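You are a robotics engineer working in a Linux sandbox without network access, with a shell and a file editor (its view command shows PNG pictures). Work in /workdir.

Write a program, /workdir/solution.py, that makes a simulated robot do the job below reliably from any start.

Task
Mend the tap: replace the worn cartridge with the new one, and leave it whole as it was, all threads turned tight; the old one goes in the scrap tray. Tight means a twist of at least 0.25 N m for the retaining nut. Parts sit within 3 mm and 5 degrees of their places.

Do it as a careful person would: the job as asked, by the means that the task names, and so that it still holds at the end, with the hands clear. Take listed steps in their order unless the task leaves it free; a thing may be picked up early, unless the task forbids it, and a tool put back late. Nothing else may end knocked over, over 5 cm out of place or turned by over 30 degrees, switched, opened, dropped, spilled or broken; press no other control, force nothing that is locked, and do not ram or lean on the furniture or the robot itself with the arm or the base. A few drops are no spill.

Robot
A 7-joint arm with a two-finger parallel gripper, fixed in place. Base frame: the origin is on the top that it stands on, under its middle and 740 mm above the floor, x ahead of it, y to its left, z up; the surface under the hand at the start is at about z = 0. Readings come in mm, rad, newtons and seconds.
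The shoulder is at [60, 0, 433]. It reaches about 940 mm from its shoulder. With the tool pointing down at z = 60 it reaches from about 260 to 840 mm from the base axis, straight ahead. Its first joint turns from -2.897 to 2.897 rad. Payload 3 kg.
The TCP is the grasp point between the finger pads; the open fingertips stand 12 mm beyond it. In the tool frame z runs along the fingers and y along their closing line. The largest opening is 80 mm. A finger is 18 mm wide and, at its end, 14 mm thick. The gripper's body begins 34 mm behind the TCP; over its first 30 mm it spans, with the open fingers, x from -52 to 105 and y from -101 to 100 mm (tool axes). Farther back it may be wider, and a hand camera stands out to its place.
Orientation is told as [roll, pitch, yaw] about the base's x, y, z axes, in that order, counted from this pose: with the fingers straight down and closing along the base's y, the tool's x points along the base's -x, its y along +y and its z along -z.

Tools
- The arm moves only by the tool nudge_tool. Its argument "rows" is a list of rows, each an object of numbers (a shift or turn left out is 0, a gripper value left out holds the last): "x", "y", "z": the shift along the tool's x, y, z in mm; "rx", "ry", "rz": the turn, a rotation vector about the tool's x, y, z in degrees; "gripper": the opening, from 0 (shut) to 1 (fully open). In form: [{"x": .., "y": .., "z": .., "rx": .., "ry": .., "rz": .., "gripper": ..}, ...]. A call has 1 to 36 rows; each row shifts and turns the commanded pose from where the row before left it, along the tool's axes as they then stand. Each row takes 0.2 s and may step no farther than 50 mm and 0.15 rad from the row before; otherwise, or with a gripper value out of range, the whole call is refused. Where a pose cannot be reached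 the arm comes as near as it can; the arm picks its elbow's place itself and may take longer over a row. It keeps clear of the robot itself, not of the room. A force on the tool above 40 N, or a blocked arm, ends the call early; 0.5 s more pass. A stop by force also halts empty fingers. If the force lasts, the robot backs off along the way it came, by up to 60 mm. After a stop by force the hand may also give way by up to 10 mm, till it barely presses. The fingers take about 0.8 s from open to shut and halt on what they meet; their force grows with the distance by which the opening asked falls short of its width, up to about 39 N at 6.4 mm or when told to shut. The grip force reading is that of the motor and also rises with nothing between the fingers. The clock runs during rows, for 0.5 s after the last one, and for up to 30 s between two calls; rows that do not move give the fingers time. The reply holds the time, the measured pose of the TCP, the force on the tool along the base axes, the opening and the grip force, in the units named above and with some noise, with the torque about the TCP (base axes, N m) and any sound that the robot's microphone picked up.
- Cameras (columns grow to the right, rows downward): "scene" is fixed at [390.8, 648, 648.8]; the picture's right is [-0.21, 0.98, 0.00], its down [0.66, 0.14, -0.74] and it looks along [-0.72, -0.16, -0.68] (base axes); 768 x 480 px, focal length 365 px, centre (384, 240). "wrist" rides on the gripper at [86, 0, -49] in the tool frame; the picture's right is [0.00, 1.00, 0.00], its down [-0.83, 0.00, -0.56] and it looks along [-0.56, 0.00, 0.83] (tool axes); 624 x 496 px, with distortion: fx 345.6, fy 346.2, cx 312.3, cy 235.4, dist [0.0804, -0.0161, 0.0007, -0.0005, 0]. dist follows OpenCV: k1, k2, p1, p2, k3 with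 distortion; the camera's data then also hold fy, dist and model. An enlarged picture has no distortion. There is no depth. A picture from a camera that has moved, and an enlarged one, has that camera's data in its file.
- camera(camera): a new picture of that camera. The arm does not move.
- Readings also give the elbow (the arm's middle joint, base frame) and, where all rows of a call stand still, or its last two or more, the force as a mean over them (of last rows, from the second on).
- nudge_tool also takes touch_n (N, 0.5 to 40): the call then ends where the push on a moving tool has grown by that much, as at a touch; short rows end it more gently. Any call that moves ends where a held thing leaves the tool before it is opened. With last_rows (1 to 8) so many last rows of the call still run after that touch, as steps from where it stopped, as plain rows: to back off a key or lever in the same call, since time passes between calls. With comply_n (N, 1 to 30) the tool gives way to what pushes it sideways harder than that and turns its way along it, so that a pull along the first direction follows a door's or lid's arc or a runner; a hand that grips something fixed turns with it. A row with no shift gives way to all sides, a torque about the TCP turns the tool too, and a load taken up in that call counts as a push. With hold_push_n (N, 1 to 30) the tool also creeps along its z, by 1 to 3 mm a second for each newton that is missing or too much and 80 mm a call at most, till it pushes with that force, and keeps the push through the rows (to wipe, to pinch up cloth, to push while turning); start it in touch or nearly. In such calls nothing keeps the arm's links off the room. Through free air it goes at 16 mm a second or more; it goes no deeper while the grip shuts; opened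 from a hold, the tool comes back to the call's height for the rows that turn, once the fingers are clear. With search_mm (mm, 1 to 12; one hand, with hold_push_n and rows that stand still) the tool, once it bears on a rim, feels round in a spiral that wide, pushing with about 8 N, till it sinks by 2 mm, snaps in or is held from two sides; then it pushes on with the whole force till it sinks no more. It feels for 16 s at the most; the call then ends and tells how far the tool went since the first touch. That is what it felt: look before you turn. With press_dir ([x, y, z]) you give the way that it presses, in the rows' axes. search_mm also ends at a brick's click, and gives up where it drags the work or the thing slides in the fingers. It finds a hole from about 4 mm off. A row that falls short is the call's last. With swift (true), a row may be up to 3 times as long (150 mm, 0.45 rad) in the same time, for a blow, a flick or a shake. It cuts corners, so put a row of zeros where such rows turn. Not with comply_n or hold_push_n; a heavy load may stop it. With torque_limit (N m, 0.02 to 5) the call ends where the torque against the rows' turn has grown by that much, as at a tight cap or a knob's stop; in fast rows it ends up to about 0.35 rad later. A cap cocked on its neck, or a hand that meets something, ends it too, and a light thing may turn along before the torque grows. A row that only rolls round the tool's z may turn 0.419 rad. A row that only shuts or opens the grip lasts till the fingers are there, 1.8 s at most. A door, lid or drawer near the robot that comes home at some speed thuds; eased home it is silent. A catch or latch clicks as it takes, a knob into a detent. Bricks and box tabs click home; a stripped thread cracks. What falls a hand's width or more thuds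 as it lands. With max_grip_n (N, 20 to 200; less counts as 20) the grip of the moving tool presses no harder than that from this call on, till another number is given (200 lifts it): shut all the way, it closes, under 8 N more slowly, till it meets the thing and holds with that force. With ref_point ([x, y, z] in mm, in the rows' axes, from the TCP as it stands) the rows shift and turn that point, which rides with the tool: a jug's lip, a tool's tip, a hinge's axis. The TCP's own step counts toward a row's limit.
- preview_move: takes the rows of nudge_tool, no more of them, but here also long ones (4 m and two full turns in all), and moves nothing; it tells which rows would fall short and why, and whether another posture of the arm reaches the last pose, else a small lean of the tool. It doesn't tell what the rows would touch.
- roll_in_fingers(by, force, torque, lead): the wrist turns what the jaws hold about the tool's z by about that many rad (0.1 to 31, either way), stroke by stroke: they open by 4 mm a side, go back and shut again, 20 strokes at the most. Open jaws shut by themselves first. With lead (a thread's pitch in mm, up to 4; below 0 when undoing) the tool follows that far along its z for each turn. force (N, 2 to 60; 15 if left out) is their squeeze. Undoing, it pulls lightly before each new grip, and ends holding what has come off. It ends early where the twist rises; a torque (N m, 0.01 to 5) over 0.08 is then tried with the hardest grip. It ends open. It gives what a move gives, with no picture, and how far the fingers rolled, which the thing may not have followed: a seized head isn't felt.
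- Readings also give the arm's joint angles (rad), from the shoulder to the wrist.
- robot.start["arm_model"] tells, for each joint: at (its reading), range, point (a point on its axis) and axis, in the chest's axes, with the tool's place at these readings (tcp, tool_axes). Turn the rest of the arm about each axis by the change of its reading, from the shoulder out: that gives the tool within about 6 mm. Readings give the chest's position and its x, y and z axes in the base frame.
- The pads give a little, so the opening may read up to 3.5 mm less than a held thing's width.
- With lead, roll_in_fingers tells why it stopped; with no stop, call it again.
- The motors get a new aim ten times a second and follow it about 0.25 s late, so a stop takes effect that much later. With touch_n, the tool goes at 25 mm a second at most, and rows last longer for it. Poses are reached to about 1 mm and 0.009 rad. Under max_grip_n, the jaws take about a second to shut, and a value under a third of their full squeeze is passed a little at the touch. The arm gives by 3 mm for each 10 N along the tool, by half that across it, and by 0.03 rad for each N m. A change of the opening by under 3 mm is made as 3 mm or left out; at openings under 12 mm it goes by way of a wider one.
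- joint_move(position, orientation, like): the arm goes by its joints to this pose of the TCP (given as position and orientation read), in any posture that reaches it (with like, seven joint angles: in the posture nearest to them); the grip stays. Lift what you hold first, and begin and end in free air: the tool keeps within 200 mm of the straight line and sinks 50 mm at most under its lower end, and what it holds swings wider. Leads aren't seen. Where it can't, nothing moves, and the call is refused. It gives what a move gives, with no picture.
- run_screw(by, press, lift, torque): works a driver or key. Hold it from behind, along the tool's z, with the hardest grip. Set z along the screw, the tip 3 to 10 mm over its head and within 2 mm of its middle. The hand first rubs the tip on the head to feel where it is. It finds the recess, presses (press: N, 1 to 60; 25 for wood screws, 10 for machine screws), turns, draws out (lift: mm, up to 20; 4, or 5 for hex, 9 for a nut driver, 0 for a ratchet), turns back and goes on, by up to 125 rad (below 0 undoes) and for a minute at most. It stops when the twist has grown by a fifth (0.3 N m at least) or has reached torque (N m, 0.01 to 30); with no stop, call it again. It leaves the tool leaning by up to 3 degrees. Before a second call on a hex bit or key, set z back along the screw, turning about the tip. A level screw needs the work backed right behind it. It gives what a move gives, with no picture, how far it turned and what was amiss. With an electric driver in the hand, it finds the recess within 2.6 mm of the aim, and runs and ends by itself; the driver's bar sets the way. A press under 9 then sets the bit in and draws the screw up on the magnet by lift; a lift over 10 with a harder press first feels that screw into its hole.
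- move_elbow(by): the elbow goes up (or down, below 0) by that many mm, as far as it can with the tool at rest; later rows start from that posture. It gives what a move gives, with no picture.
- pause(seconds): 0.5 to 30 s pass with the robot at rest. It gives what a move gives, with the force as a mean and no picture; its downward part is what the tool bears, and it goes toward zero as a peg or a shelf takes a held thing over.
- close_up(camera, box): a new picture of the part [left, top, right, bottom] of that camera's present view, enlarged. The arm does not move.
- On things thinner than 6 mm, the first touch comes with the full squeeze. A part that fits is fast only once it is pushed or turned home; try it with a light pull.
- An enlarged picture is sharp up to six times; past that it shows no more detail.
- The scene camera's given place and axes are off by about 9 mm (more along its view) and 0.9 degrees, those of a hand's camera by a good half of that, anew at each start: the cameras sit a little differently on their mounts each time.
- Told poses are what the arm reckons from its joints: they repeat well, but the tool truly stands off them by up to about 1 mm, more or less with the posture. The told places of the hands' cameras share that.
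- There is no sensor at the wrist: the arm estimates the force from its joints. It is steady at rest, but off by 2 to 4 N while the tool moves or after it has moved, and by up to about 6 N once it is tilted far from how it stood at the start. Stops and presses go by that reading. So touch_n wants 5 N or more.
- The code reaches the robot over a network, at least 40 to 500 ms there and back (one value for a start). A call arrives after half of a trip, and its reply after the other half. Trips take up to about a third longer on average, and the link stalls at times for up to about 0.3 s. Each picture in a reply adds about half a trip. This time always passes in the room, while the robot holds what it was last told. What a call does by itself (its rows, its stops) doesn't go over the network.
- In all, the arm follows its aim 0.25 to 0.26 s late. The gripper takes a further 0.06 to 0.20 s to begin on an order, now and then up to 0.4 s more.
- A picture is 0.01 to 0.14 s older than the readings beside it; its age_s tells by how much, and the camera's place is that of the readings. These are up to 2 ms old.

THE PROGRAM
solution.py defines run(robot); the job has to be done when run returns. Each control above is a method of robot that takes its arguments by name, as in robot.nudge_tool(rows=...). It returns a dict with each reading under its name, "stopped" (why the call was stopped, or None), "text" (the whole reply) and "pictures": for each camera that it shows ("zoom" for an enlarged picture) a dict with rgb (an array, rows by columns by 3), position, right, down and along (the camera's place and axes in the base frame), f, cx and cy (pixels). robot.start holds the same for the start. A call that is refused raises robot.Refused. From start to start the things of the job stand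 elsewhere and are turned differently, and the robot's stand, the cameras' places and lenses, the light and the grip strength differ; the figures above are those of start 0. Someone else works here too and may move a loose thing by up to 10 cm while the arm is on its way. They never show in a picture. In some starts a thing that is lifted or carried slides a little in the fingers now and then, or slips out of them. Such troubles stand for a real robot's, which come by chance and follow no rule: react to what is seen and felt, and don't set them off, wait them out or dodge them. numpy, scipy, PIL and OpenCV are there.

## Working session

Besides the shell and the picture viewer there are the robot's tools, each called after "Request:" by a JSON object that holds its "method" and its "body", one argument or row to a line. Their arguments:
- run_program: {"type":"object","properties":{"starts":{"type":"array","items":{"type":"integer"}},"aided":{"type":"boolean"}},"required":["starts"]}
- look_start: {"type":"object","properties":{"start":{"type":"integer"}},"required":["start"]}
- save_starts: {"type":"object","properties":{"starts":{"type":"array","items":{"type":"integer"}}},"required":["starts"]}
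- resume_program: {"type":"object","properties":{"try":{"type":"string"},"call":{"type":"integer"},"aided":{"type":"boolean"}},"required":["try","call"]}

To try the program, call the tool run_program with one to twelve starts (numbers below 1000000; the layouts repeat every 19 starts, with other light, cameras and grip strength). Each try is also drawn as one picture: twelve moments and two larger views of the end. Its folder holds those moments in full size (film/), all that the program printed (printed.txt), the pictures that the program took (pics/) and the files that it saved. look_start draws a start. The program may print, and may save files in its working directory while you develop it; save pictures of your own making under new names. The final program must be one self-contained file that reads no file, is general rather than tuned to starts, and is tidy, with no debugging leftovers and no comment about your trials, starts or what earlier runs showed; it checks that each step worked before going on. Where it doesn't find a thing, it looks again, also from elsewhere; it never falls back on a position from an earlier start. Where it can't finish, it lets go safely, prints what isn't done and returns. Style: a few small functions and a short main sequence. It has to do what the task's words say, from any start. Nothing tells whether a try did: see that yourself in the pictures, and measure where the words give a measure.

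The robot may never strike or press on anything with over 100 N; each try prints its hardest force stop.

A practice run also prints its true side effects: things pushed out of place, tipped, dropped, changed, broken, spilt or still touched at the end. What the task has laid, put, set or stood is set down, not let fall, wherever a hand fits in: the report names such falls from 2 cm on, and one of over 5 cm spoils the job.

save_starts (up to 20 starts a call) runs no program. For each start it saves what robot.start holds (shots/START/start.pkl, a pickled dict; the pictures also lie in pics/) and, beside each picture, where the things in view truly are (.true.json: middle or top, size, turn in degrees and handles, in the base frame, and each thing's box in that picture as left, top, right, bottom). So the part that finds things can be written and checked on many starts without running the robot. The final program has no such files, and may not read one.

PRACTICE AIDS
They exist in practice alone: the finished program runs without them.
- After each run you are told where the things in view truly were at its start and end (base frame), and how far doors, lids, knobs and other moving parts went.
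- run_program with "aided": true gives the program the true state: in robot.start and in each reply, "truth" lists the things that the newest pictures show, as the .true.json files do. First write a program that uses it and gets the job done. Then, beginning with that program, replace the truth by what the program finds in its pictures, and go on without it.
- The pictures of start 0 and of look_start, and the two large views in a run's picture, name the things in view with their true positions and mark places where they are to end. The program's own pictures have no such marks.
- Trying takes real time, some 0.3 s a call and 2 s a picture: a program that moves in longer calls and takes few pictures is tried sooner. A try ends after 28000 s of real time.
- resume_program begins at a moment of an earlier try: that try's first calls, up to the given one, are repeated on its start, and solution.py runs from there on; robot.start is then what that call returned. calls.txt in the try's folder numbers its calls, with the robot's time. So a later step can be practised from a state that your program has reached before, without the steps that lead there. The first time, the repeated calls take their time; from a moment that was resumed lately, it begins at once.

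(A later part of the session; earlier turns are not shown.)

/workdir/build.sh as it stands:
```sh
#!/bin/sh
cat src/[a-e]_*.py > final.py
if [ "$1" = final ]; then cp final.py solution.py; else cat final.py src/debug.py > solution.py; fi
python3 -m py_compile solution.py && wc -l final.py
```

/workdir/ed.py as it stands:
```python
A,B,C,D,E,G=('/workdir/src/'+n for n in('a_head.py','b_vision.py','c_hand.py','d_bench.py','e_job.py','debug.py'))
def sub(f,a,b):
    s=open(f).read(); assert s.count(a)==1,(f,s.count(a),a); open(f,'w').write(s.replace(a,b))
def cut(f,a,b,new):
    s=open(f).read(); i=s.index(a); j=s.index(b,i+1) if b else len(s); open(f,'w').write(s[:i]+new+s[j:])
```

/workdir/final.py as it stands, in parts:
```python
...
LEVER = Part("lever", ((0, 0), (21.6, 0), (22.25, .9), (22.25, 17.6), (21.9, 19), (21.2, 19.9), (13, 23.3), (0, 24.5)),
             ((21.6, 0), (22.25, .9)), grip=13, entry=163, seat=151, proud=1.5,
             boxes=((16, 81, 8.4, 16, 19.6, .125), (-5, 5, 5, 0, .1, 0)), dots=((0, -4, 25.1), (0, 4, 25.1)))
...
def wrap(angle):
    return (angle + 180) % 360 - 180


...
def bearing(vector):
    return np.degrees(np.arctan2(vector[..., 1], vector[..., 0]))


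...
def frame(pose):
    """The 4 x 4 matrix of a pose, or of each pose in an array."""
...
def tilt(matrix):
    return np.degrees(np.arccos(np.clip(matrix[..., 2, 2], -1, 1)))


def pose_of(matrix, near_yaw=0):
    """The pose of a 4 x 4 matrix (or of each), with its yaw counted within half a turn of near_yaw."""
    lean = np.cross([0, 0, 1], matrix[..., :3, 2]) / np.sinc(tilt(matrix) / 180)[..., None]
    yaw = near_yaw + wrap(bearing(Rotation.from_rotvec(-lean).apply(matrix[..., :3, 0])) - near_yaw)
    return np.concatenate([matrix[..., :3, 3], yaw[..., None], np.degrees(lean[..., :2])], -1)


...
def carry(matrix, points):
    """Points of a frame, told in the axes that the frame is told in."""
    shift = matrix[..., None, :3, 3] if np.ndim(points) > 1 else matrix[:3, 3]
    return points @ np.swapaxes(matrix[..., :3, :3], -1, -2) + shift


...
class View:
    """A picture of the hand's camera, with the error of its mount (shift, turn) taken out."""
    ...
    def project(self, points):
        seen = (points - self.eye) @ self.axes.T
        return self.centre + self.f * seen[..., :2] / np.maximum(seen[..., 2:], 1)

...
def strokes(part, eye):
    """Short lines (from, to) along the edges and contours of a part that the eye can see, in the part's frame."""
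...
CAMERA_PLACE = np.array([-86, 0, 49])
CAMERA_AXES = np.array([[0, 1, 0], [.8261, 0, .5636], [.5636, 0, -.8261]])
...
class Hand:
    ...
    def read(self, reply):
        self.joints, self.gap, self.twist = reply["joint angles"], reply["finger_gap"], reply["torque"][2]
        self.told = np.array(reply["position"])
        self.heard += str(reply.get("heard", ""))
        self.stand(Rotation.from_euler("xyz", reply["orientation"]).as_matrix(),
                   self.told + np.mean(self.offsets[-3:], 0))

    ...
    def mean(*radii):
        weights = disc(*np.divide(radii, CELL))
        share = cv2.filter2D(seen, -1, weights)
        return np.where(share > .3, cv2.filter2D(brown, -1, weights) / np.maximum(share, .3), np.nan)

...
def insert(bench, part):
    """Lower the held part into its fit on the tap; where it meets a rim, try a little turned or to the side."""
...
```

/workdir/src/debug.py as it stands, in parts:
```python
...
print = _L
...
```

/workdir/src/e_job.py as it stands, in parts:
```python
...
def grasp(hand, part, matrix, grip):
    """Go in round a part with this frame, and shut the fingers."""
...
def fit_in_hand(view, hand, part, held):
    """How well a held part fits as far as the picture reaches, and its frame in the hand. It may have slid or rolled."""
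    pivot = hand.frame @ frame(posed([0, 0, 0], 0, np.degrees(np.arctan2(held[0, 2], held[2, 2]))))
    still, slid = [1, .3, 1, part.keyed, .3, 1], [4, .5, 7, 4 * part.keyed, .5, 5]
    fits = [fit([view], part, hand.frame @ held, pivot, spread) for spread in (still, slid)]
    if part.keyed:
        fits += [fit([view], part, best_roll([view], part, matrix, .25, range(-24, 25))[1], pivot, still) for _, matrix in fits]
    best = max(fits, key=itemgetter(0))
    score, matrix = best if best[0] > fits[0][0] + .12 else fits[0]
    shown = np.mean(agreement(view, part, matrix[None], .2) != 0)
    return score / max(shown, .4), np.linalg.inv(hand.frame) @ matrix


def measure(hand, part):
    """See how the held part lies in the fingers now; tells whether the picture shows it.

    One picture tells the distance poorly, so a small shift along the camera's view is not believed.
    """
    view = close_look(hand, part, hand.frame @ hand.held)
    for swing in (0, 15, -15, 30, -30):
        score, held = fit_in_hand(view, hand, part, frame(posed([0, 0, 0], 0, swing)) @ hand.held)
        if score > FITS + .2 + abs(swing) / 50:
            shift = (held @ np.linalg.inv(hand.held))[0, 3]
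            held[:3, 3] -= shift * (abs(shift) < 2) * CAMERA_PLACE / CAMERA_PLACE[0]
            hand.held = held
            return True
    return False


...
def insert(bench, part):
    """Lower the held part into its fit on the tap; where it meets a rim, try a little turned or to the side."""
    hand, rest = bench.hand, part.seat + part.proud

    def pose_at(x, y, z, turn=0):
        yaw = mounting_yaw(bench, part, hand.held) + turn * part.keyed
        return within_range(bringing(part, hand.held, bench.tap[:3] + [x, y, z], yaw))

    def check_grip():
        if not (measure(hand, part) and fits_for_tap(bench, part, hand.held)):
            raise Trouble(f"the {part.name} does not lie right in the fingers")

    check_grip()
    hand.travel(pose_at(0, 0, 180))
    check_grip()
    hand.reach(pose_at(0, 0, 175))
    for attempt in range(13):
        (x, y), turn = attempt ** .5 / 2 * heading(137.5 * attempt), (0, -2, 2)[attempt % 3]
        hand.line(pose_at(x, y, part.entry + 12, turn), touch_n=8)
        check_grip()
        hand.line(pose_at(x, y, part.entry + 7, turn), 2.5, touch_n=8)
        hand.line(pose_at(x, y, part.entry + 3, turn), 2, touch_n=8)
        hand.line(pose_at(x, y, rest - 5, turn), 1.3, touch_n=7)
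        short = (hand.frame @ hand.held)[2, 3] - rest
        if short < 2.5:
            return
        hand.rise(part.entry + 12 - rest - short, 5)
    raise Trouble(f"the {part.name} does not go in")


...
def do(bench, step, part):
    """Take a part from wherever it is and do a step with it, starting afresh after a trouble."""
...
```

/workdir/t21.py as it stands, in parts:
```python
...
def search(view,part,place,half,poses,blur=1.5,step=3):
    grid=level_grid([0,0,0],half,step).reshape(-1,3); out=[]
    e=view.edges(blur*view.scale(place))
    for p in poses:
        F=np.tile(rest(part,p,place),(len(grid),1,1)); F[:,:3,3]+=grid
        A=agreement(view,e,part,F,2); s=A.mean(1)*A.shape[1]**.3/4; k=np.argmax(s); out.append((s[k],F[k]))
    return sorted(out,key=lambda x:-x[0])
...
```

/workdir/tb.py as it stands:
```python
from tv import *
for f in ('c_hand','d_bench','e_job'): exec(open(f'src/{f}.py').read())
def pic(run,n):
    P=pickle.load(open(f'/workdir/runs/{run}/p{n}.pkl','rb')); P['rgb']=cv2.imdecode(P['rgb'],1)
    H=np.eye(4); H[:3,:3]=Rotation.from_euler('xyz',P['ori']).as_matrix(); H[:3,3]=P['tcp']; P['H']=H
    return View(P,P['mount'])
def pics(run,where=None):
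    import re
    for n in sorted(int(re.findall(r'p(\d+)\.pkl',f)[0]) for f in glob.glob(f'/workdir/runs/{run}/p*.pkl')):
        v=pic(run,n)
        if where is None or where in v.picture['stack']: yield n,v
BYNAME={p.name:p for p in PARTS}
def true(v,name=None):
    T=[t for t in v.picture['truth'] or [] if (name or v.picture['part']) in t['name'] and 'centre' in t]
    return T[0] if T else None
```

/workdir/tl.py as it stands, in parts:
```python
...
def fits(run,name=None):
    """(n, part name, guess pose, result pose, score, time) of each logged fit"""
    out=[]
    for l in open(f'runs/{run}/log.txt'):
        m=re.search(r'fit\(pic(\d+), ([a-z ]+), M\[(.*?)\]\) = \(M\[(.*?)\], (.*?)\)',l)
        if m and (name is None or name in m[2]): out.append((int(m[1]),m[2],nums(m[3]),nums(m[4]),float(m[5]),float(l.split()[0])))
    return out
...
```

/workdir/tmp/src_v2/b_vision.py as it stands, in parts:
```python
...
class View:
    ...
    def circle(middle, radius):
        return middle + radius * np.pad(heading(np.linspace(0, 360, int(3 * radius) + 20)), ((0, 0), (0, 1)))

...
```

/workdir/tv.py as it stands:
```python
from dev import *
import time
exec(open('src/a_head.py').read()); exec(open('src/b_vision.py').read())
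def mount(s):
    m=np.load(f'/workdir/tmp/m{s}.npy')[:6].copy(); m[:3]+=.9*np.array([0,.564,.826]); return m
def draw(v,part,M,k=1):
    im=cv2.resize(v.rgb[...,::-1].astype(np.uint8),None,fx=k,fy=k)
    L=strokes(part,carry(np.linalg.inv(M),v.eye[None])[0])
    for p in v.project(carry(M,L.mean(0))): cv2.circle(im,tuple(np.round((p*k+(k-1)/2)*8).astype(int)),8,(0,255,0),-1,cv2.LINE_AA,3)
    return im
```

```bash
cd /workdir && for s in 205 209 215; do echo == $s; awk '/> do\(lever/{n++} n==2' runs/044_start$s/log.txt | awk '/touch_n.: 7/{exit} {print}' | grep "fit(\|< measure\|pic |.*lever\|> grasp" | sed 's/  */ /g; s/| [^l][a-z]* \[[^|]*//g; s/, M\[[^]]*\]) = / = /' | cut -c1-150; done; cat tl.py | head -40
```

```text
== 205
 659.6 < fit((pic386), lever = (3.15, M[445. 569.59 0. -68.09 0. 0. ])
 659.6 > grasp(lever, M[445. 569.59 0. -68.09 0. 0. ], [445. 569.59 13. 131.91 0. 0. ])
 668.3 #392 pic | lever [456.0, 542.0, 196.0] y21 t0 z180.0
 668.3 < fit((pic392), lever = (2.75, M[444. 571.34 179.81 -69.19 0.29 0.03])
 668.3 < fit((pic392), lever = (3.08, M[443.96 571.88 179.55 -71.24 1.41 -0.73])
 668.3 < fit((pic392), lever = (2.77, M[443.94 571.4 179.78 -69.32 0.48 0.08])
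 668.3 < fit((pic392), lever = (3.06, M[444.01 571.85 179.55 -71.1 1.37 -0.92])
 668.3 < measure(lever) = True M[ 2.45 -0.57 -14.18 156.9 -1.56 -0.6 ]
 674.0 #394 pic | lever [278.0, 625.0, 197.0] y-132 t1 z181.0
 674.0 < fit((pic394), lever = (2.76, M[301.13 603.64 181.1 133.81 -1.79 -0.19])
 674.0 < fit((pic394), lever = (2.71, M[301.11 603.71 180.94 134.3 -1.57 0.28])
 674.0 < fit((pic394), lever = (2.79, M[301.22 603.5 181.09 134.24 -2.22 -0.39])
 674.0 < fit((pic394), lever = (2.78, M[301.2 603.54 181.1 134.39 -2.1 -0.36])
 674.0 < measure(lever) = True M[ 2.75 -0.7 -13.97 155.64 -1.7 -1.85]
 676.5 #397 pic | lever [277.0, 625.0, 193.0] y-131 t2 z176.0
 676.5 < fit((pic397), lever = (2.79, M[300.8 604.58 176.4 134.56 -1.75 0.5 ])
 676.5 < fit((pic397), lever = (2.79, M[300.83 604.54 176.36 134.77 -1.82 0.62])
 676.5 < fit((pic397), lever = (2.80, M[300.75 604.62 176.41 134.73 -1.68 0.59])
 676.5 < fit((pic397), lever = (2.83, M[300.85 604.51 176.39 135.3 -2.04 0.47])
 676.5 < measure(lever) = True M[ 2.78 -0.74 -13.96 155.46 -1.72 -1.99]
== 209
 600.3 < fit((pic364), lever = (3.22, M[132.72 527.43 0. 46.03 0. 0. ])
 600.3 > grasp(lever, M[132.72 527.43 0. 46.03 0. 0. ], [ 132.72 527.43 13. -123.97 0. 0. ])
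 608.4 #370 pic | lever [154.0, 547.0, 196.0] y134 t0 z180.0
 608.4 < fit((pic370), lever = (1.63, M[131.46 526.31 181.43 45.17 -1.43 -0.8 ])
 608.4 < fit((pic370), lever = (1.89, M[130.71 525.61 179.26 45.92 2.59 0.15])
 608.4 < fit((pic370), lever = (1.61, M[131.54 526.33 181.52 45.08 -1.61 -1.12])
 608.4 < fit((pic370), lever = (1.85, M[130.47 525.54 179.15 45.45 2.54 0.52])
 608.4 < measure(lever) = True M[ 1.89 -0.38 -13.81 169.9 -1.56 1.98]
 612.5 #373 pic | lever [146.0, 359.0, 195.0] y88 t2 z178.0
 612.5 < fit((pic373), lever = (1.92, M[112.95 360.49 179.83 0.45 2.01 -0.84])
 612.5 < fit((pic373), lever = (1.90, M[112.34 360.36 179.79 -0.85 1.68 0.92])
 612.5 < fit((pic373), lever = (1.90, M[112.94 360.45 179.85 0.46 1.82 -0.85])
 612.5 < fit((pic373), lever = (1.97, M[112.25 360.1 180.02 -1.77 0.35 1.17])
 612.5 < measure(lever) = True M[ 1.6 -0.55 -14.02 170.42 -1.58 3.19]
 615.0 #376 pic | lever [145.0, 359.0, 190.0] y88 t3 z172.0
 615.0 < fit((pic376), lever = (1.84, M[112.88 360.49 175.55 0.2 1.39 -0.32])
 615.0 < fit((pic376), lever = (1.84, M[112.66 360.53 175.46 0.2 1.62 0.26])
 615.0 < fit((pic376), lever = (1.90, M[113.11 360.45 175.64 0.52 1.54 -0.46])
 615.0 < fit((pic376), lever = (1.86, M[112.85 360.53 175.49 0.09 1.79 -0.22])
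 615.0 < measure(lever) = True M[ 1.59 -0.47 -13.97 170.55 -1.36 3.23]
== 215
 601.0 < fit((pic376), lever = (3.01, M[415.15 480.23 0. 1.64 0. 0. ])
 601.0 > grasp(lever, M[415.15 480.23 0. 1.64 0. 0. ], [ 415.15 480.23 13. -178.36 0. 0. ])
 608.6 #382 pic | lever [447.0, 480.0, 196.0] y90 t0 z180.0
 608.6 < fit((pic382), lever = (2.69, M[414.36 480.82 179.92 0.98 -0.29 -0.38])
 608.6 < fit((pic382), lever = (2.73, M[414.14 480.83 179.98 0.6 -0.34 0.53])
 608.6 < fit((pic382), lever = (2.74, M[414.09 480.8 179.96 0.6 -0.4 0.53])
 608.6 < fit((pic382), lever = (2.73, M[414.14 480.83 179.98 0.6 -0.35 0.53])
 608.6 < measure(lever) = True M[ -0.38 -0.01 -12.38 179.44 0.16 0.39]
 613.3 #385 pic | lever [356.0, 154.0, 196.0] y44 t0 z181.0
 613.3 < fit((pic385), lever = (2.60, M[333.88 176.02 180.74 -45.23 -0.98 -0.97])
 613.3 < fit((pic385), lever = (2.74, M[333.86 176.04 180.55 -45.31 -1.7 -1.45])
 613.3 < fit((pic385), lever = (2.75, M[333.87 176.02 180.56 -45.3 -1.67 -1.44])
 613.3 < fit((pic385), lever = (2.74, M[333.85 176.04 180.55 -45.31 -1.71 -1.43])
 613.3 < measure(lever) = True M[ -0.72 0.12 -12.44 178.84 0.4 1.95]
 615.5 #388 pic | lever [357.0, 153.0, 189.0] y45 t2 z172.0
 615.5 < fit((pic388), lever = (2.69, M[333.62 176.17 174.68 -44.86 -0.31 0.36])
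 615.5 < fit((pic388), lever = (2.65, M[333.56 176.26 174.7 -45.04 0.11 0.65])
 615.5 < fit((pic388), lever = (2.79, M[333.58 176.17 174.62 -44.82 -0.54 0.29])
 615.5 < fit((pic388), lever = (2.72, M[333.63 176.15 174.66 -44.81 -0.46 0.26])
 615.5 < measure(lever) = True M[ -0.65 0.14 -12.36 178.76 0.45 1.66]
from tb import *
import os
import re
def nums(s): return np.array([float(x) for x in re.findall(r'-?\d+\.?\d*(?:e-?\d+)?',s)])
def fits(run,name=None):
    """(n, part name, guess pose, result pose, score, time) of each logged fit"""
    out=[]
    for l in open(f'runs/{run}/log.txt'):
        m=re.search(r'fit\(pic(\d+), ([a-z ]+), M\[(.*?)\]\) = \(M\[(.*?)\], (.*?)\)',l)
        if m and (name is None or name in m[2]): out.append((int(m[1]),m[2],nums(m[3]),nums(m[4]),float(m[5]),float(l.split()[0])))
    return out
def tap(run):
    for l in open(f'runs/{run}/log.txt'):
        if '< calibrate' in l: return nums(l.split('=')[1])
def mount(run):
    return [v for n,v in pics(run,'survey')][0].picture['mount']
RUNS=sorted(os.path.basename(r) for r in glob.glob('runs/02[45]_*'))
```

```bash
cd /workdir && cat tb.py | head -50; cat > t49.py <<'EOF'
import sys,re,pickle
sys.path.insert(0,'.')
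from final import *
def nums(s): return np.array([float(x) for x in re.findall(r'-?\d+\.?\d*(?:e-?\d+)?',s)])
def load(run,n):
    P=pickle.load(open(f'runs/{run}/p{n}.pkl','rb')); P['rgb']=cv2.imdecode(P['rgb'],1); v=View(P,P['mount'])
    axes=np.array([P[a] for a in('right','down','along')]).T@CAMERA_AXES
    return v,np.vstack([np.c_[axes,P['position']-axes@CAMERA_PLACE],[0,0,0,1]])
def draw(v,part,Ms,k=1.3):
    im=cv2.resize(np.clip(v.rgb,0,255).astype(np.uint8)[...,::-1],None,fx=k,fy=k,interpolation=cv2.INTER_CUBIC).copy()
    for M,c in zip(Ms,((0,255,0),(0,0,255))):
        for p in v.project(carry(M,strokes(part,carry(np.linalg.inv(M),v.eye)).mean(0))): cv2.circle(im,tuple(np.int32((p+.5)*k*16-8)),14,c,-1,16,4)
    return im
if __name__=='__main__':
    ims=[]
    for run,n,a,b in (('044_start205',392,[444,571.34,179.81,-69.19,.29,.03],[443.96,571.88,179.55,-71.24,1.41,-.73]),('044_start209',370,[131.46,526.31,181.43,45.17,-1.43,-.8],[130.71,525.61,179.26,45.92,2.59,.15]),('044_start215',385,[333.88,176.02,180.74,-45.23,-.98,-.97],[333.87,176.02,180.56,-45.3,-1.67,-1.44])):
        v,H=load(run,n); ims.append(np.vstack([draw(v,LEVER,[],1),draw(v,LEVER,[frame(a),frame(b)],1)]))
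    cv2.imwrite('tmp/a.png',np.hstack(ims))
EOF
python3 t49.py
```

```text
from tv import *
for f in ('c_hand','d_bench','e_job'): exec(open(f'src/{f}.py').read())
def pic(run,n):
    P=pickle.load(open(f'/workdir/runs/{run}/p{n}.pkl','rb')); P['rgb']=cv2.imdecode(P['rgb'],1)
    H=np.eye(4); H[:3,:3]=Rotation.from_euler('xyz',P['ori']).as_matrix(); H[:3,3]=P['tcp']; P['H']=H
    return View(P,P['mount'])
def pics(run,where=None):
    import re
    for n in sorted(int(re.findall(r'p(\d+)\.pkl',f)[0]) for f in glob.glob(f'/workdir/runs/{run}/p*.pkl')):
        v=pic(run,n)
        if where is None or where in v.picture['stack']: yield n,v
BYNAME={p.name:p for p in PARTS}
def true(v,name=None):
    T=[t for t in v.picture['truth'] or [] if (name or v.picture['part']) in t['name'] and 'centre' in t]
    return T[0] if T else None
```

View /workdir/tmp/a.png

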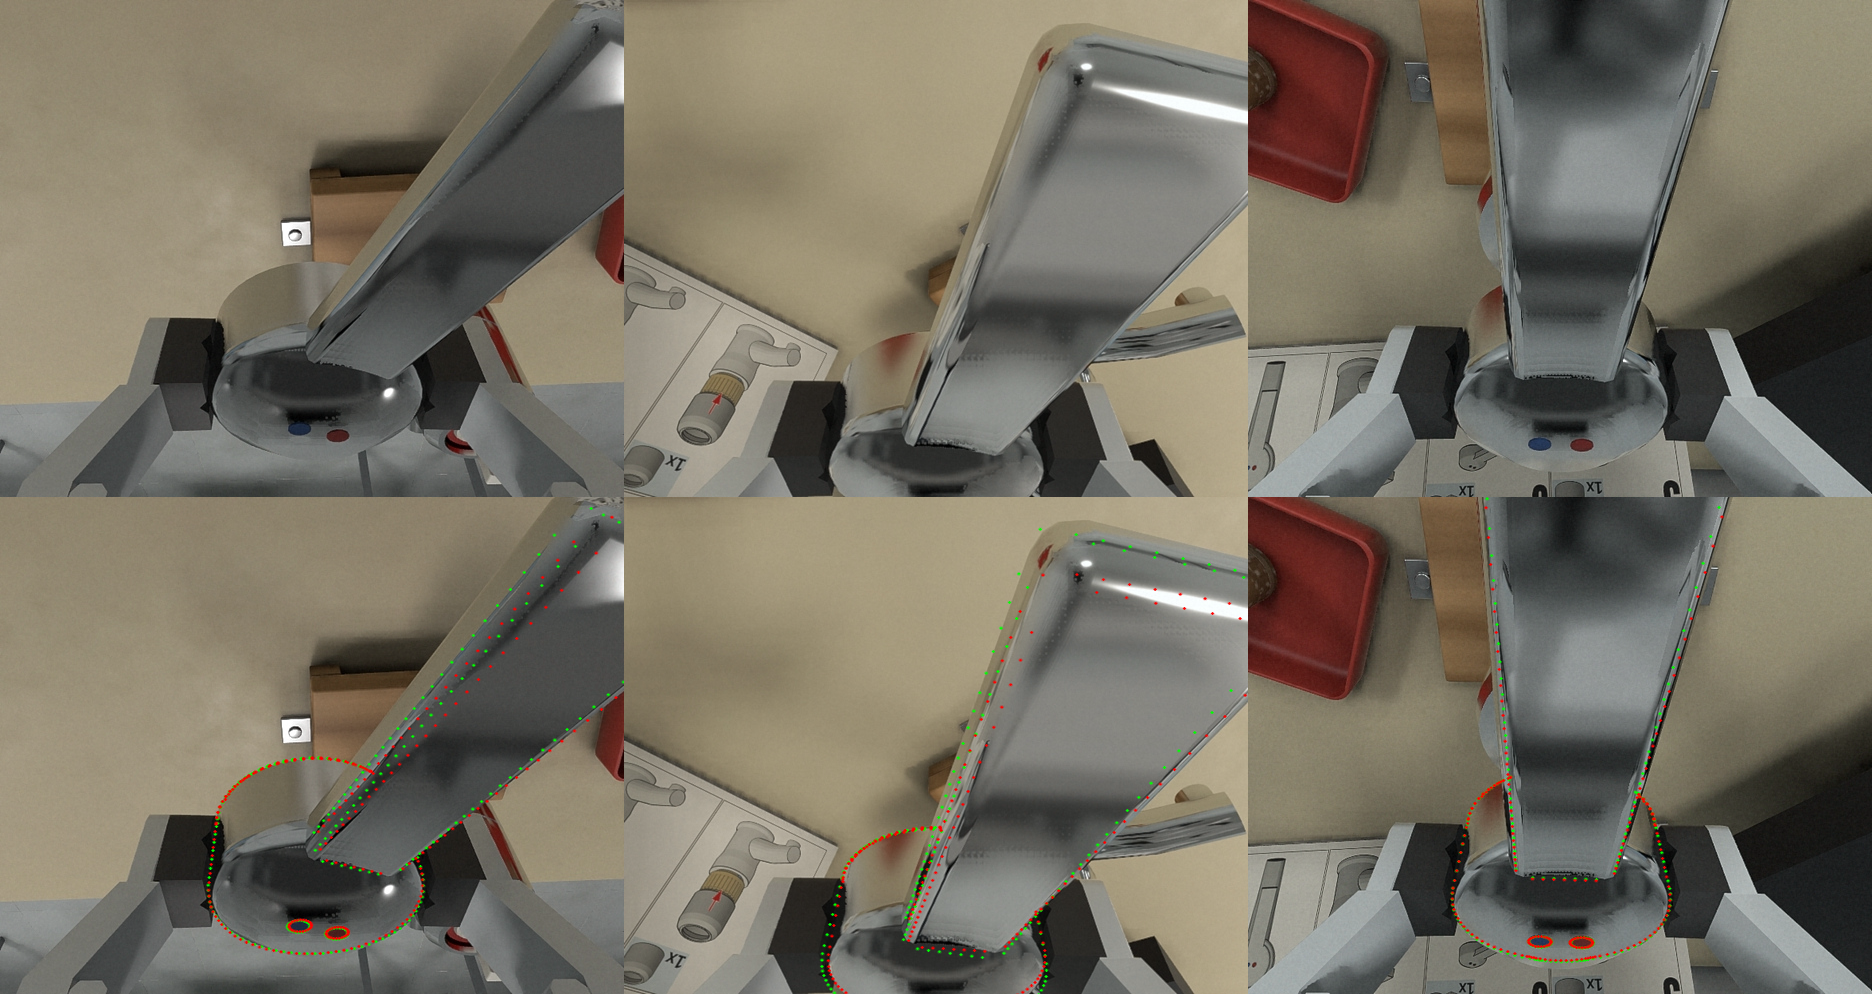

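```bash
cd /workdir && export OMP_NUM_THREADS=1 && cat > t50.py <<'EOF'
from t49 import *
import glob
def seqs(name='lever',key='mixer lever'):
    out=[]
    for f in sorted(glob.glob('runs/04[34]*/log.txt')+glob.glob('runs/039*/log.txt')):
        run=f.split('/')[1]; L=open(f).read().splitlines(); cur=None
        for i,l in enumerate(L):
            if '< calibrate' in l: tap=nums(l.split('=')[1])
            if '> do(' in l or 'Trying' in l: cur=None
            if f'> grasp({name}' in l: cur=dict(run=run,tap=tap,pics=[],got=[],first=None); out.append(cur)
            m=re.search(r'fit\(\(pic(\d+)\), %s, M\[(.*?)\]'%name,l)
            if cur and m and int(m[1]) not in cur['pics']:
                cur['pics'].append(int(m[1]))
                if cur['first'] is None: cur['first']=nums(m[2])
            if cur and f'< measure({name}' in l: cur['got'].append(nums(l.split('M[')[1]))
    return [s for s in out if s['pics']]
if __name__=='__main__':
    S=seqs(); print(len(S))
    v,H=load(S[0]['run'],S[0]['pics'][0]); print([t for t in v.picture['truth'] if 'lever' in t['name']])
    for s in S:
        v,H=load(s['run'],s['pics'][0]); h0=pose_of(np.linalg.inv(H)@frame(s['first']),180); o='%s grasp %s'%(s['run'][2:],h0[[0,2,3]].round(1))
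        for n,g in list(zip(s['pics'],s['got']))[:3:2]:
            v,H=load(s['run'],n); t=[t for t in v.picture['truth'] if 'lever' in t['name']][0]
            def err(h):
                M=H@frame(h); c=carry(M,np.array([29.9,0,15.5])); d=(c-t['centre']); d[:2]=np.linalg.inv(H)[:2,:2]@d[:2]
                return '%5.1f%5.1f y%5.1f t%.0f/%.0f'%(d[0],d[1],wrap(bearing(M[:2,0])+90-t['yaw']),tilt(M),t['tilt'])
            o+=' | G'+err(h0)+' F'+err(g)
        print(o)
EOF
python3 t50.py
```

```text
58
[{'name': 'mixer lever', 'centre': [392.0, 188.0, 195.0], 'size': [45.0, 105.0, 31.0], 'yaw': 45.0, 'tilt': 0, 'foot_top_z': [180.0, 211.0]}]
9_start104 grasp [ -0.3 -12.7 180.2] | G -0.4 -0.6 y -0.2 t0/0 F -0.3 -0.7 y -0.2 t2/0
9_start104 grasp [-1.000e-01 -1.330e+01  1.799e+02] | G -1.4 -0.1 y  0.6 t0/0 F -1.4  0.1 y  0.3 t0/0 | G -0.8 -1.8 y -0.1 t1/1 F -0.7 -1.6 y -0.5 t0/1
9_start105 grasp [ 1.0e-01 -1.3e+01  1.8e+02] | G  1.0  0.9 y  0.1 t0/0 F  1.1  0.9 y -0.2 t2/0
9_start105 grasp [  0.2 -12.7 190.3] | G -1.4  0.7 y -0.6 t0/0 F -1.3  0.5 y -0.2 t1/0
9_start105 grasp [-1.000e-01 -1.310e+01  1.902e+02] | G  0.6 -0.0 y -0.9 t0/0 F  0.6 -0.2 y -0.9 t0/0 | G  0.3  1.7 y -0.9 t0/0 F  0.3  1.5 y -1.0 t0/0
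9_start112 grasp [  0.4 -13.9 180. ] | G  1.0  1.2 y -0.1 t0/0 F  1.0  0.5 y  0.9 t0/0
9_start112 grasp [  0.  -12.9 150.3] | G  0.6 -0.1 y  0.3 t0/0 F  1.2  0.7 y -2.0 t1/0
9_start112 grasp [ -0.3 -13.4 179.9] | G  0.8  0.2 y  1.5 t0/0 F  0.8  0.9 y  0.3 t0/0 | G  1.0 -0.1 y  1.3 t0/0 F  1.0  0.1 y  0.4 t0/0
9_start114 grasp [ -0.4 -13.3 179.8] | G  0.3 -0.8 y -0.2 t0/0 F  0.4 -0.6 y -0.8 t1/0
9_start114 grasp [  0.  -12.5 180. ] | G -0.9 -1.2 y -0.3 t0/0 F -0.8 -1.2 y -0.5 t1/0 | G -0.5 -0.7 y -0.6 t1/1 F -0.5 -0.9 y -0.6 t1/1
3_start116 grasp [ -0.3 -13.2 180.1] | G  0.0  1.1 y  0.1 t0/0 F  0.0  1.2 y  0.1 t0/0
3_start116 grasp [ -0.3 -13.7 180. ] | G -1.2  1.4 y -1.8 t0/0 F -1.2  0.6 y -0.4 t0/0 | G  1.3  1.0 y -1.2 t0/1 F  1.3  0.2 y  0.2 t0/1
3_start117 grasp [-1.00e-01 -1.27e+01  1.75e+02] | G -0.2 -0.8 y  0.1 t0/0 F -0.2 -1.0 y  0.2 t0/0
3_start117 grasp [-1.000e-01 -1.360e+01  1.801e+02] | G  0.6 -0.3 y  1.5 t0/0 F  0.6  0.4 y  0.0 t1/0 | G -0.9 -1.8 y  1.9 t0/1 F -0.8 -1.1 y  0.3 t1/1
3_start118 grasp [ 1.000e-01 -1.250e+01  1.801e+02] | G  0.3  0.7 y -0.0 t0/0 F  0.3  1.0 y -0.1 t1/0
3_start118 grasp [  0.4 -13.1 180. ] | G  0.2  1.3 y -0.9 t0/0 F  0.2  1.3 y -0.4 t0/0 | G -0.2  1.4 y -0.4 t0/0 F -0.2  1.1 y  0.3 t0/0
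3_start119 grasp [  0.  -13.2 180.1] | G -0.3  0.8 y  0.1 t0/0 F -0.3  0.8 y -0.3 t1/0
3_start119 grasp [ -0.2 -13.4 179.8] | G -0.5 -0.8 y -0.8 t0/0 F -0.5 -1.4 y  0.2 t0/0 | G -0.6  1.2 y -1.4 t0/1 F -0.6  0.8 y -0.7 t0/1
3_start120 grasp [-1.000e-01 -1.310e+01  1.799e+02] | G  1.0 -0.1 y -0.0 t0/1 F  1.0 -0.1 y  0.2 t0/1
3_start120 grasp [  0.4 -13.3 179.9] | G  0.1 -1.6 y  1.3 t0/0 F  0.1 -1.1 y  0.1 t1/0 | G  0.7 -1.4 y  1.1 t0/0 F  0.7 -0.5 y -0.3 t0/0
3_start121 grasp [-1.000e-01 -1.320e+01  1.799e+02] | G  1.6  0.2 y -0.1 t0/0 F  1.6  0.4 y  0.1 t0/0
3_start121 grasp [  0.  -13.  179.9] | G  1.3  0.5 y -2.0 t0/4 F  1.2 -0.5 y -0.2 t5/4 | G  1.8  1.5 y -1.4 t4/1 F  1.5  1.3 y -0.3 t0/1
3_start122 grasp [  0.5 -12.7 180. ] | G -0.8  1.2 y -0.1 t0/0 F -0.8  1.4 y -0.4 t0/0
3_start122 grasp [  0.4 -12.9 179.9] | G -0.8 -0.1 y  1.1 t0/0 F -0.7  0.5 y -0.3 t1/0 | G -0.5  0.5 y  1.4 t1/1 F -0.4  1.0 y  0.4 t0/1
3_start200 grasp [ -0.4 -12.7 180.1] | G -0.9  0.4 y -0.2 t0/0 F -0.9  0.6 y -0.2 t1/0
3_start200 grasp [-1.000e-01 -1.300e+01  1.802e+02] | G -0.4 -0.7 y -0.7 t0/2 F -0.4 -1.2 y  0.5 t0/2 | G -0.4  1.6 y -3.9 t5/0 F -0.7  0.1 y -1.0 t0/0
3_start201 grasp [ -0.4 -12.6 180.2] | G -0.4  0.1 y -0.1 t0/0 F -0.4  0.0 y  0.1 t0/0
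3_start201 grasp [  0.8 -13.  179.9] | G -0.0 -0.9 y  0.5 t0/0 F  0.0 -0.9 y  0.6 t1/0 | G -1.2 -0.1 y -0.1 t0/0 F -1.2  0.0 y -0.3 t0/0
3_start202 grasp [ -0.  -13.4 179.9] | G  1.3  0.9 y  0.0 t0/0 F  1.3  1.0 y -0.3 t0/0
3_start202 grasp [  0.8 -13.  180.1] | G  1.3 -0.3 y  1.6 t0/0 F  1.3  0.3 y  0.3 t1/0 | G  0.7  0.9 y  1.3 t0/0 F  0.7  1.4 y  0.1 t0/0
3_start203 grasp [ -0.2 -12.8 179.8] | G -0.0  0.9 y  0.1 t0/0 F  0.0  0.9 y -0.2 t1/0
3_start203 grasp [  0.4 -12.9 179.8] | G -1.9  0.0 y -1.5 t0/0 F -1.8 -0.6 y -0.5 t0/0 | G -0.9  2.2 y -1.3 t1/1 F -0.8  1.8 y -0.5 t1/1
3_start204 grasp [  0.8 -13.2 180. ] | G  1.1  0.4 y  0.0 t0/0 F  1.1  0.6 y -0.7 t0/0
3_start204 grasp [ 1.000e-01 -1.280e+01  1.798e+02] | G  0.1  1.8 y -1.3 t0/0 F  0.2  1.0 y -0.3 t1/0 | G  1.1  1.1 y -1.4 t1/1 F  1.2  0.4 y -0.7 t0/1
4_start205 grasp [ -0.2 -12.6 156.6] | G -0.2  0.1 y -0.3 t0/0 F -0.2  0.0 y -0.2 t0/0
4_start205 grasp [  0.2 -12.8 160. ] | G -0.1 -0.2 y  0.9 t0/0 F  2.6  1.2 y -2.2 t1/0 | G -0.5  0.4 y  0.1 t2/2 F  2.4  2.3 y -4.4 t2/2
4_start206 grasp [-1.000e-01 -1.250e+01  1.799e+02] | G  0.9  0.1 y -0.2 t0/0 F  1.0 -0.0 y  0.2 t2/0
4_start206 grasp [-1.000e-01 -1.300e+01  1.801e+02] | G -0.7  1.9 y -1.9 t0/0 F -0.6  1.2 y -0.2 t1/0 | G  0.6  0.7 y -1.5 t1/1 F  0.7  0.0 y -0.0 t0/1
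4_start207 grasp [-1.000e-01 -1.300e+01  1.799e+02] | G  1.6 -1.2 y  0.2 t0/0 F  1.6 -0.9 y -0.1 t1/0
4_start207 grasp [  0.  -13.8 180.2] | G  0.5 -2.4 y  0.4 t0/0 F  0.5 -2.3 y  0.5 t1/0 | G  0.1 -0.6 y  0.3 t1/1 F  0.1 -0.2 y -0.0 t0/1
4_start208 grasp [ 1.000e-01 -1.280e+01  1.653e+02] | G  0.9 -1.3 y -0.1 t0/0 F  0.9 -1.3 y -0.1 t0/0
4_start208 grasp [  0.  -12.9 180. ] | G  0.1  0.9 y  0.0 t0/0 F  0.1  0.9 y  0.3 t0/0 | G  0.6 -0.4 y -0.2 t0/0 F  0.6 -0.3 y -0.1 t0/0
4_start209 grasp [ -0.8 -13.5 179.6] | G  0.8 -0.1 y -0.1 t0/0 F  6.5 -0.4 y  0.3 t6/0
4_start209 grasp [  0.2 -12.9 170. ] | G -0.3 -1.8 y  2.0 t0/0 F  1.9 -1.7 y  1.9 t3/0 | G -0.2 -1.2 y  1.7 t3/3 F  2.0 -1.6 y  2.2 t1/3
4_start210 grasp [ -1.2 -13.4 180. ] | G -0.1  0.6 y -0.2 t0/0 F -0.0  1.0 y  0.0 t1/0
4_start210 grasp [  0.5 -12.6 179.9] | G -1.2  0.8 y -1.1 t0/0 F -1.2  0.5 y  0.2 t1/0 | G -0.1  1.4 y -1.3 t0/1 F -0.1  1.0 y  0.1 t0/1
4_start211 grasp [ -0.3 -12.6 180.3] | G -0.5 -0.5 y  0.2 t0/0 F -0.5  0.0 y -0.5 t1/0
4_start211 grasp [  1.  -13.  180.2] | G  0.3  0.1 y -1.9 t0/0 F  0.4 -0.9 y -0.2 t0/0 | G -1.1  1.2 y -1.5 t2/2 F -1.0  0.5 y  0.0 t0/2
4_start212 grasp [  0.5 -13.2 174.8] | G  2.3 -0.5 y -0.1 t0/0 F  2.3 -0.8 y  0.2 t0/0
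4_start212 grasp [ -0.4 -13.3 180.1] | G -1.3  1.4 y  1.4 t0/0 F -1.3  2.0 y  0.2 t0/0 | G  0.7 -1.0 y  1.3 t0/1 F  0.8 -0.4 y -0.0 t0/1
4_start213 grasp [ -0.8 -13.8 179.8] | G -0.1 -1.0 y -0.2 t0/0 F -0.1 -0.6 y -0.6 t0/0
4_start213 grasp [ -0.4 -12.3 180.1] | G -0.5 -0.2 y -1.8 t0/0 F -0.4 -0.5 y -0.8 t1/0 | G -1.0  0.5 y -2.2 t1/1 F -0.9  0.3 y -1.2 t0/1
4_start214 grasp [ 1.000e-01 -1.350e+01  1.798e+02] | G  1.0 -1.4 y -0.1 t0/0 F  1.0 -1.0 y -0.4 t1/0
4_start214 grasp [ -0.3 -13.6 180. ] | G  1.5  1.5 y -1.6 t0/0 F  1.5  0.8 y  0.2 t0/0 | G  0.7 -0.6 y -2.3 t0/1 F  0.7 -1.2 y -0.8 t1/1
4_start215 grasp [ 1.000e-01 -1.320e+01  1.801e+02] | G  1.7  0.7 y  0.2 t0/0 F  1.8  1.0 y -0.2 t0/0
4_start215 grasp [ -0.3 -12.9 180.1] | G  1.7 -1.8 y  1.7 t0/0 F  1.7 -1.5 y  1.0 t0/0 | G  2.0 -0.9 y  1.5 t2/2 F  2.0 -0.1 y  0.1 t0/2
4_start216 grasp [-1.000e-01 -1.260e+01  1.801e+02] | G  0.5  0.3 y -0.1 t0/0 F  0.5  0.1 y -0.1 t0/0
4_start216 grasp [  0.2 -13.3 180. ] | G  0.0  0.6 y  0.1 t0/0 F  0.0  0.5 y  0.0 t1/0 | G  0.2  0.4 y  0.3 t1/1 F  0.2  0.5 y -0.1 t0/1
```

```bash
cd /workdir && export OMP_NUM_THREADS=1 && cat > t51.py <<'EOF'
from t50 import *
np.set_printoptions(precision=1,suppress=True,linewidth=200)
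C={'lever':('mixer lever',[29.9,0,15.5]),'dome':('cover dome',[0,0,22.4]),'limiter ring':('limiter ring',[0,0,4.5]),'retaining nut':('retaining nut',[0,0,14]),'worn cartridge':('worn cartridge',[1.3,0,37]),'new cartridge':('new cartridge',[1.3,0,37])}
import collections
B=collections.defaultdict(list)
for name,(key,c) in C.items():
    rows=[]
    for s in seqs(name):
        L=open(f"runs/{s['run']}/log.txt").read()
        v,H=load(s['run'],s['pics'][0]); h=np.linalg.inv(H)@frame(s['first']); h0=h
        for n,g in list(zip(s['pics'],s['got']))[:3]:
            v,H=load(s['run'],n); t=[t for t in v.picture['truth'] if t['name']==key and 'centre' in t]
            F=[(float(a),nums(b)) for a,b in re.findall(r'fit\(\(pic%d\), .*= \(([-\d.]+), M\[(.*?)\]'%n,L)]
            sh=[(np.linalg.inv(H)@frame(p)@np.linalg.inv(h))[0,3] for _,p in F[:2]]
            B[s['run']].append(sh[0])
            if t:
                e=lambda m: np.linalg.inv(H)[:3,:3]@(carry(H@m,np.array(c))-t[0]['centre'])
                acc=(frame(g)@np.linalg.inv(h))[0,3]
                if abs(acc)>1 or abs(e(h)[0])>2.6: print(name[-5:],s['run'][2:],n,'raw',np.array(sh),'accepted %.1f'%acc,'before',e(h),'after',e(frame(g)),'t%d/%d'%(tilt(H@frame(g)),t[0]['tilt']))
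            h=frame(g)
print({k[-3:]:round(float(np.median(v)),1) for k,v in B.items()})
EOF
python3 t51.py
```

```text
lever 4_start205 392 raw [1.8 2.1] accepted 2.2 before [-0.1 -0.2  0.4] after [ 2.6  1.2 -1.5] t1/0
lever 4_start209 41 raw [1.  5.3] accepted 5.4 before [ 0.8 -0.1  0.5] after [ 6.5 -0.4 -2.2] t6/0
lever 4_start209 46 raw [0.3 0.1] accepted 0.0 before [ 6.6 -1.  -2.5] after [ 6.6 -0.9 -2.1] t0/6
lever 4_start209 370 raw [0.5 2.1] accepted 2.1 before [-0.3 -1.8 -0.3] after [ 1.9 -1.7 -0.3] t2/0
lever 4_start209 373 raw [0.1 0.3] accepted 0.0 before [ 3.  -1.3  0.3] after [ 3.  -1.8  0.7] t2/2
g nut 3_start202 141 raw [-1.8 -1.8] accepted -0.0 before [ 2.6  0.9 -0.5] after [ 2.8  0.8 -0.4] t0/0
g nut 4_start211 158 raw [2. 2.] accepted 2.0 before [-0.6 -0.7  1.3] after [ 1.5 -0.7  0.1] t0/0
g nut 4_start212 154 raw [-2.3 -2.3] accepted -2.3 before [ 1.1  1.4 -0.4] after [-0.2  1.4  0.2] t4/4
g nut 4_start214 146 raw [2.6 2.6] accepted 2.6 before [-1.8 -1.1 -0.3] after [ 0.1 -1.   0. ] t3/4
g nut 4_start215 148 raw [3.3 3.3] accepted 3.3 before [-1.1 -1.  -0.7] after [ 1.6 -1.  -0.1] t2/3
g nut 4_start216 148 raw [2.4 2.4] accepted 2.4 before [-0.2 -0.2  0.1] after [ 1.4 -0.4 -0.3] t4/4
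ridge 3_start119 225 raw [0.4 0.4] accepted 0.0 before [-2.8  1.  -0. ] after [-2.8  1.  -0.1] t0/0
ridge 3_start119 230 raw [0.4 0.4] accepted -0.0 before [-3.3  0.8 -0.3] after [-3.3  0.8 -0.3] t0/0
ridge 3_start204 213 raw [-0.5 -0.5] accepted 0.0 before [ 2.6  1.1 -0.1] after [ 2.6  0.8 -0.2] t0/0
{'104': 0.2, '105': 0.7, '112': 0.3, '114': 0.6, '116': 0.4, '117': 0.3, '118': 0.5, '119': 0.3, '120': 0.5, '121': 0.1, '122': 0.5, '200': -0.2, '201': 0.6, '202': -0.1, '203': 0.1, '204': 0.0, '205': 0.4, '206': 0.5, '207': -0.3, '208': 0.1, '209': 0.3, '210': 0.3, '211': 0.5, '212': 0.2, '213': 0.3, '214': 0.1, '215': 0.4, '216': 0.4}
```

```bash
cd /workdir && export OMP_NUM_THREADS=1 && cat > t52.py <<'EOF'
from t50 import *
np.set_printoptions(precision=1,suppress=True,linewidth=200)
C={'lever':('mixer lever',[29.9,0,15.5]),'dome':('cover dome',[0,0,22.4]),'limiter ring':('limiter ring',[0,0,4.5]),'retaining nut':('retaining nut',[0,0,14]),'worn cartridge':('worn cartridge',[1.3,0,37]),'new cartridge':('new cartridge',[1.3,0,37])}
for name,(key,c) in C.items():
    rows=[]
    for s in seqs(name):
        L=open(f"runs/{s['run']}/log.txt").read()
        v,H=load(s['run'],s['pics'][0]); h=np.linalg.inv(H)@frame(s['first'])
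        for n,g in list(zip(s['pics'],s['got'])):
            F=[(float(a),nums(b)) for a,b in re.findall(r'fit\(\(pic%d\), .*= \(([-\d.]+), M\[(.*?)\]'%n,L)]
            gain=max(f[0] for f in F)-F[0][0]
            if .12<gain<.7:
                v,H=load(s['run'],n); t=[t for t in v.picture['truth'] if t['name']==key and 'centre' in t]
                if t:
                    t=t[0]; d=lambda M:'y%4.1f t%.0f'%(wrap(bearing(M[:2,0])+90-t['yaw'])*(name[-1] in 'er' and 'dome' not in name),tilt(M))
                    b=max(F,key=lambda f:f[0])[1]
                    rows.append('%.2f %s %s %d still[%s] best[%s] true t%d dz %.1f'%(gain,name[-5:],s['run'][-3:],n,d(frame(F[0][1])),d(frame(b)),t['tilt'],b[2]-F[0][1][2]))
    print('\n'.join(sorted(rows)))
EOF
python3 t52.py
```

```text
0.12 lever 114 395 still[y-0.0 t0] best[y-0.4 t1] true t0 dz 0.0
0.12 lever 118 377 still[y-0.4 t0] best[y 0.2 t0] true t0 dz -0.0
0.12 lever 120 405 still[y-0.4 t1] best[y-0.3 t1] true t1 dz -0.3
0.12 lever 210 380 still[y-0.3 t0] best[y-0.5 t0] true t1 dz -0.1
0.12 lever 211 424 still[y-0.2 t0] best[y-0.2 t1] true t0 dz -0.5
0.13 lever 119 49 still[y 0.5 t1] best[y 0.5 t1] true t1 dz 0.0
0.13 lever 203 439 still[y-0.5 t1] best[y-0.5 t1] true t1 dz -0.3
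0.14 lever 114 401 still[y-1.1 t0] best[y-0.6 t1] true t1 dz 0.0
0.14 lever 213 383 still[y-1.2 t1] best[y-1.2 t1] true t1 dz -0.1
0.15 lever 205 457 still[y-3.3 t2] best[y-1.1 t2] true t2 dz 0.1
0.15 lever 211 426 still[y-0.2 t1] best[y-0.5 t2] true t0 dz -0.4
0.15 lever 215 385 still[y 0.8 t1] best[y 0.7 t2] true t0 dz -0.2
0.16 lever 104 400 still[y 0.4 t0] best[y 0.3 t1] true t0 dz -0.0
0.16 lever 117 535 still[y 0.1 t0] best[y 0.0 t1] true t0 dz -0.5
0.17 lever 112 48 still[y 0.2 t0] best[y 0.9 t1] true t0 dz -0.1
0.17 lever 211 40 still[y-0.1 t1] best[y-0.5 t2] true t0 dz -0.2
0.18 lever 104 40 still[y 0.1 t0] best[y-0.2 t2] true t0 dz -0.1
0.18 lever 121 381 still[y-0.8 t2] best[y-0.2 t5] true t4 dz 0.3
0.18 lever 202 42 still[y 0.0 t0] best[y-0.3 t1] true t0 dz -0.0
0.18 lever 207 44 still[y 0.4 t1] best[y-0.2 t1] true t0 dz 0.7
0.18 lever 213 380 still[y-1.2 t1] best[y-1.2 t1] true t2 dz -0.1
0.20 lever 105 40 still[y 0.1 t0] best[y-0.2 t2] true t0 dz -0.2
0.21 lever 210 45 still[y 0.6 t1] best[y 0.3 t3] true t3 dz 0.4
0.22 lever 120 403 still[y-0.1 t1] best[y 0.1 t1] true t0 dz -0.5
0.22 lever 206 46 still[y 0.2 t0] best[y 0.2 t2] true t0 dz -0.1
0.25 lever 209 41 still[y-0.8 t1] best[y 0.3 t6] true t0 dz -5.3
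0.26 lever 209 370 still[y 1.2 t2] best[y 1.9 t3] true t0 dz -2.2
0.28 lever 200 456 still[y-0.6 t1] best[y-0.4 t5] true t5 dz 0.8
0.29 lever 122 388 still[y 0.3 t0] best[y-0.3 t1] true t0 dz 0.0
0.33 lever 205 392 still[y-0.2 t0] best[y-2.2 t2] true t0 dz -0.3
0.69 lever 104 46 still[y-0.5 t2] best[y 0.2 t5] true t5 dz 0.4


0.19 g nut 116 155 still[y 0.0 t4] best[y 0.0 t5] true t5 dz -0.1

0.16 ridge 114 211 still[y-1.2 t0] best[y 0.4 t0] true t0 dz 0.0
0.17 ridge 200 296 still[y 0.9 t0] best[y-0.5 t0] true t0 dz -0.0
0.32 ridge 205 233 still[y-4.7 t0] best[y 0.4 t0] true t0 dz 0.0
```

```bash
cd /workdir && cat > tmp/e3.py <<'EOF'
import sys; sys.path.insert(0,'/workdir')
from ed import *
sub(E,'''    """How well a held part fits as far as the picture reaches, and its frame in the hand. It may have slid or rolled."""
''','''    """How well a held part fits as far as the picture reaches, and its frame in the hand.

    It counts as slid or rolled only where that fits clearly better; the mirroring handle of the lever misleads most.
    """
''')
sub(E,"if best[0] > fits[0][0] + .12 else","if best[0] > fits[0][0] + (.35 if part is LEVER else .12) else")
sub(E,"(abs(shift) < 2)","(abs(shift) < 3)")
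sub(E,'''    for attempt in range(13):
        (x, y), turn = attempt ** .5 / 2 * heading''','''    for attempt in range(16):
        (x, y), turn = .55 * attempt ** .5 * heading''')
EOF
python3 tmp/e3.py && ./build.sh
```

```text
1342 final.py
```

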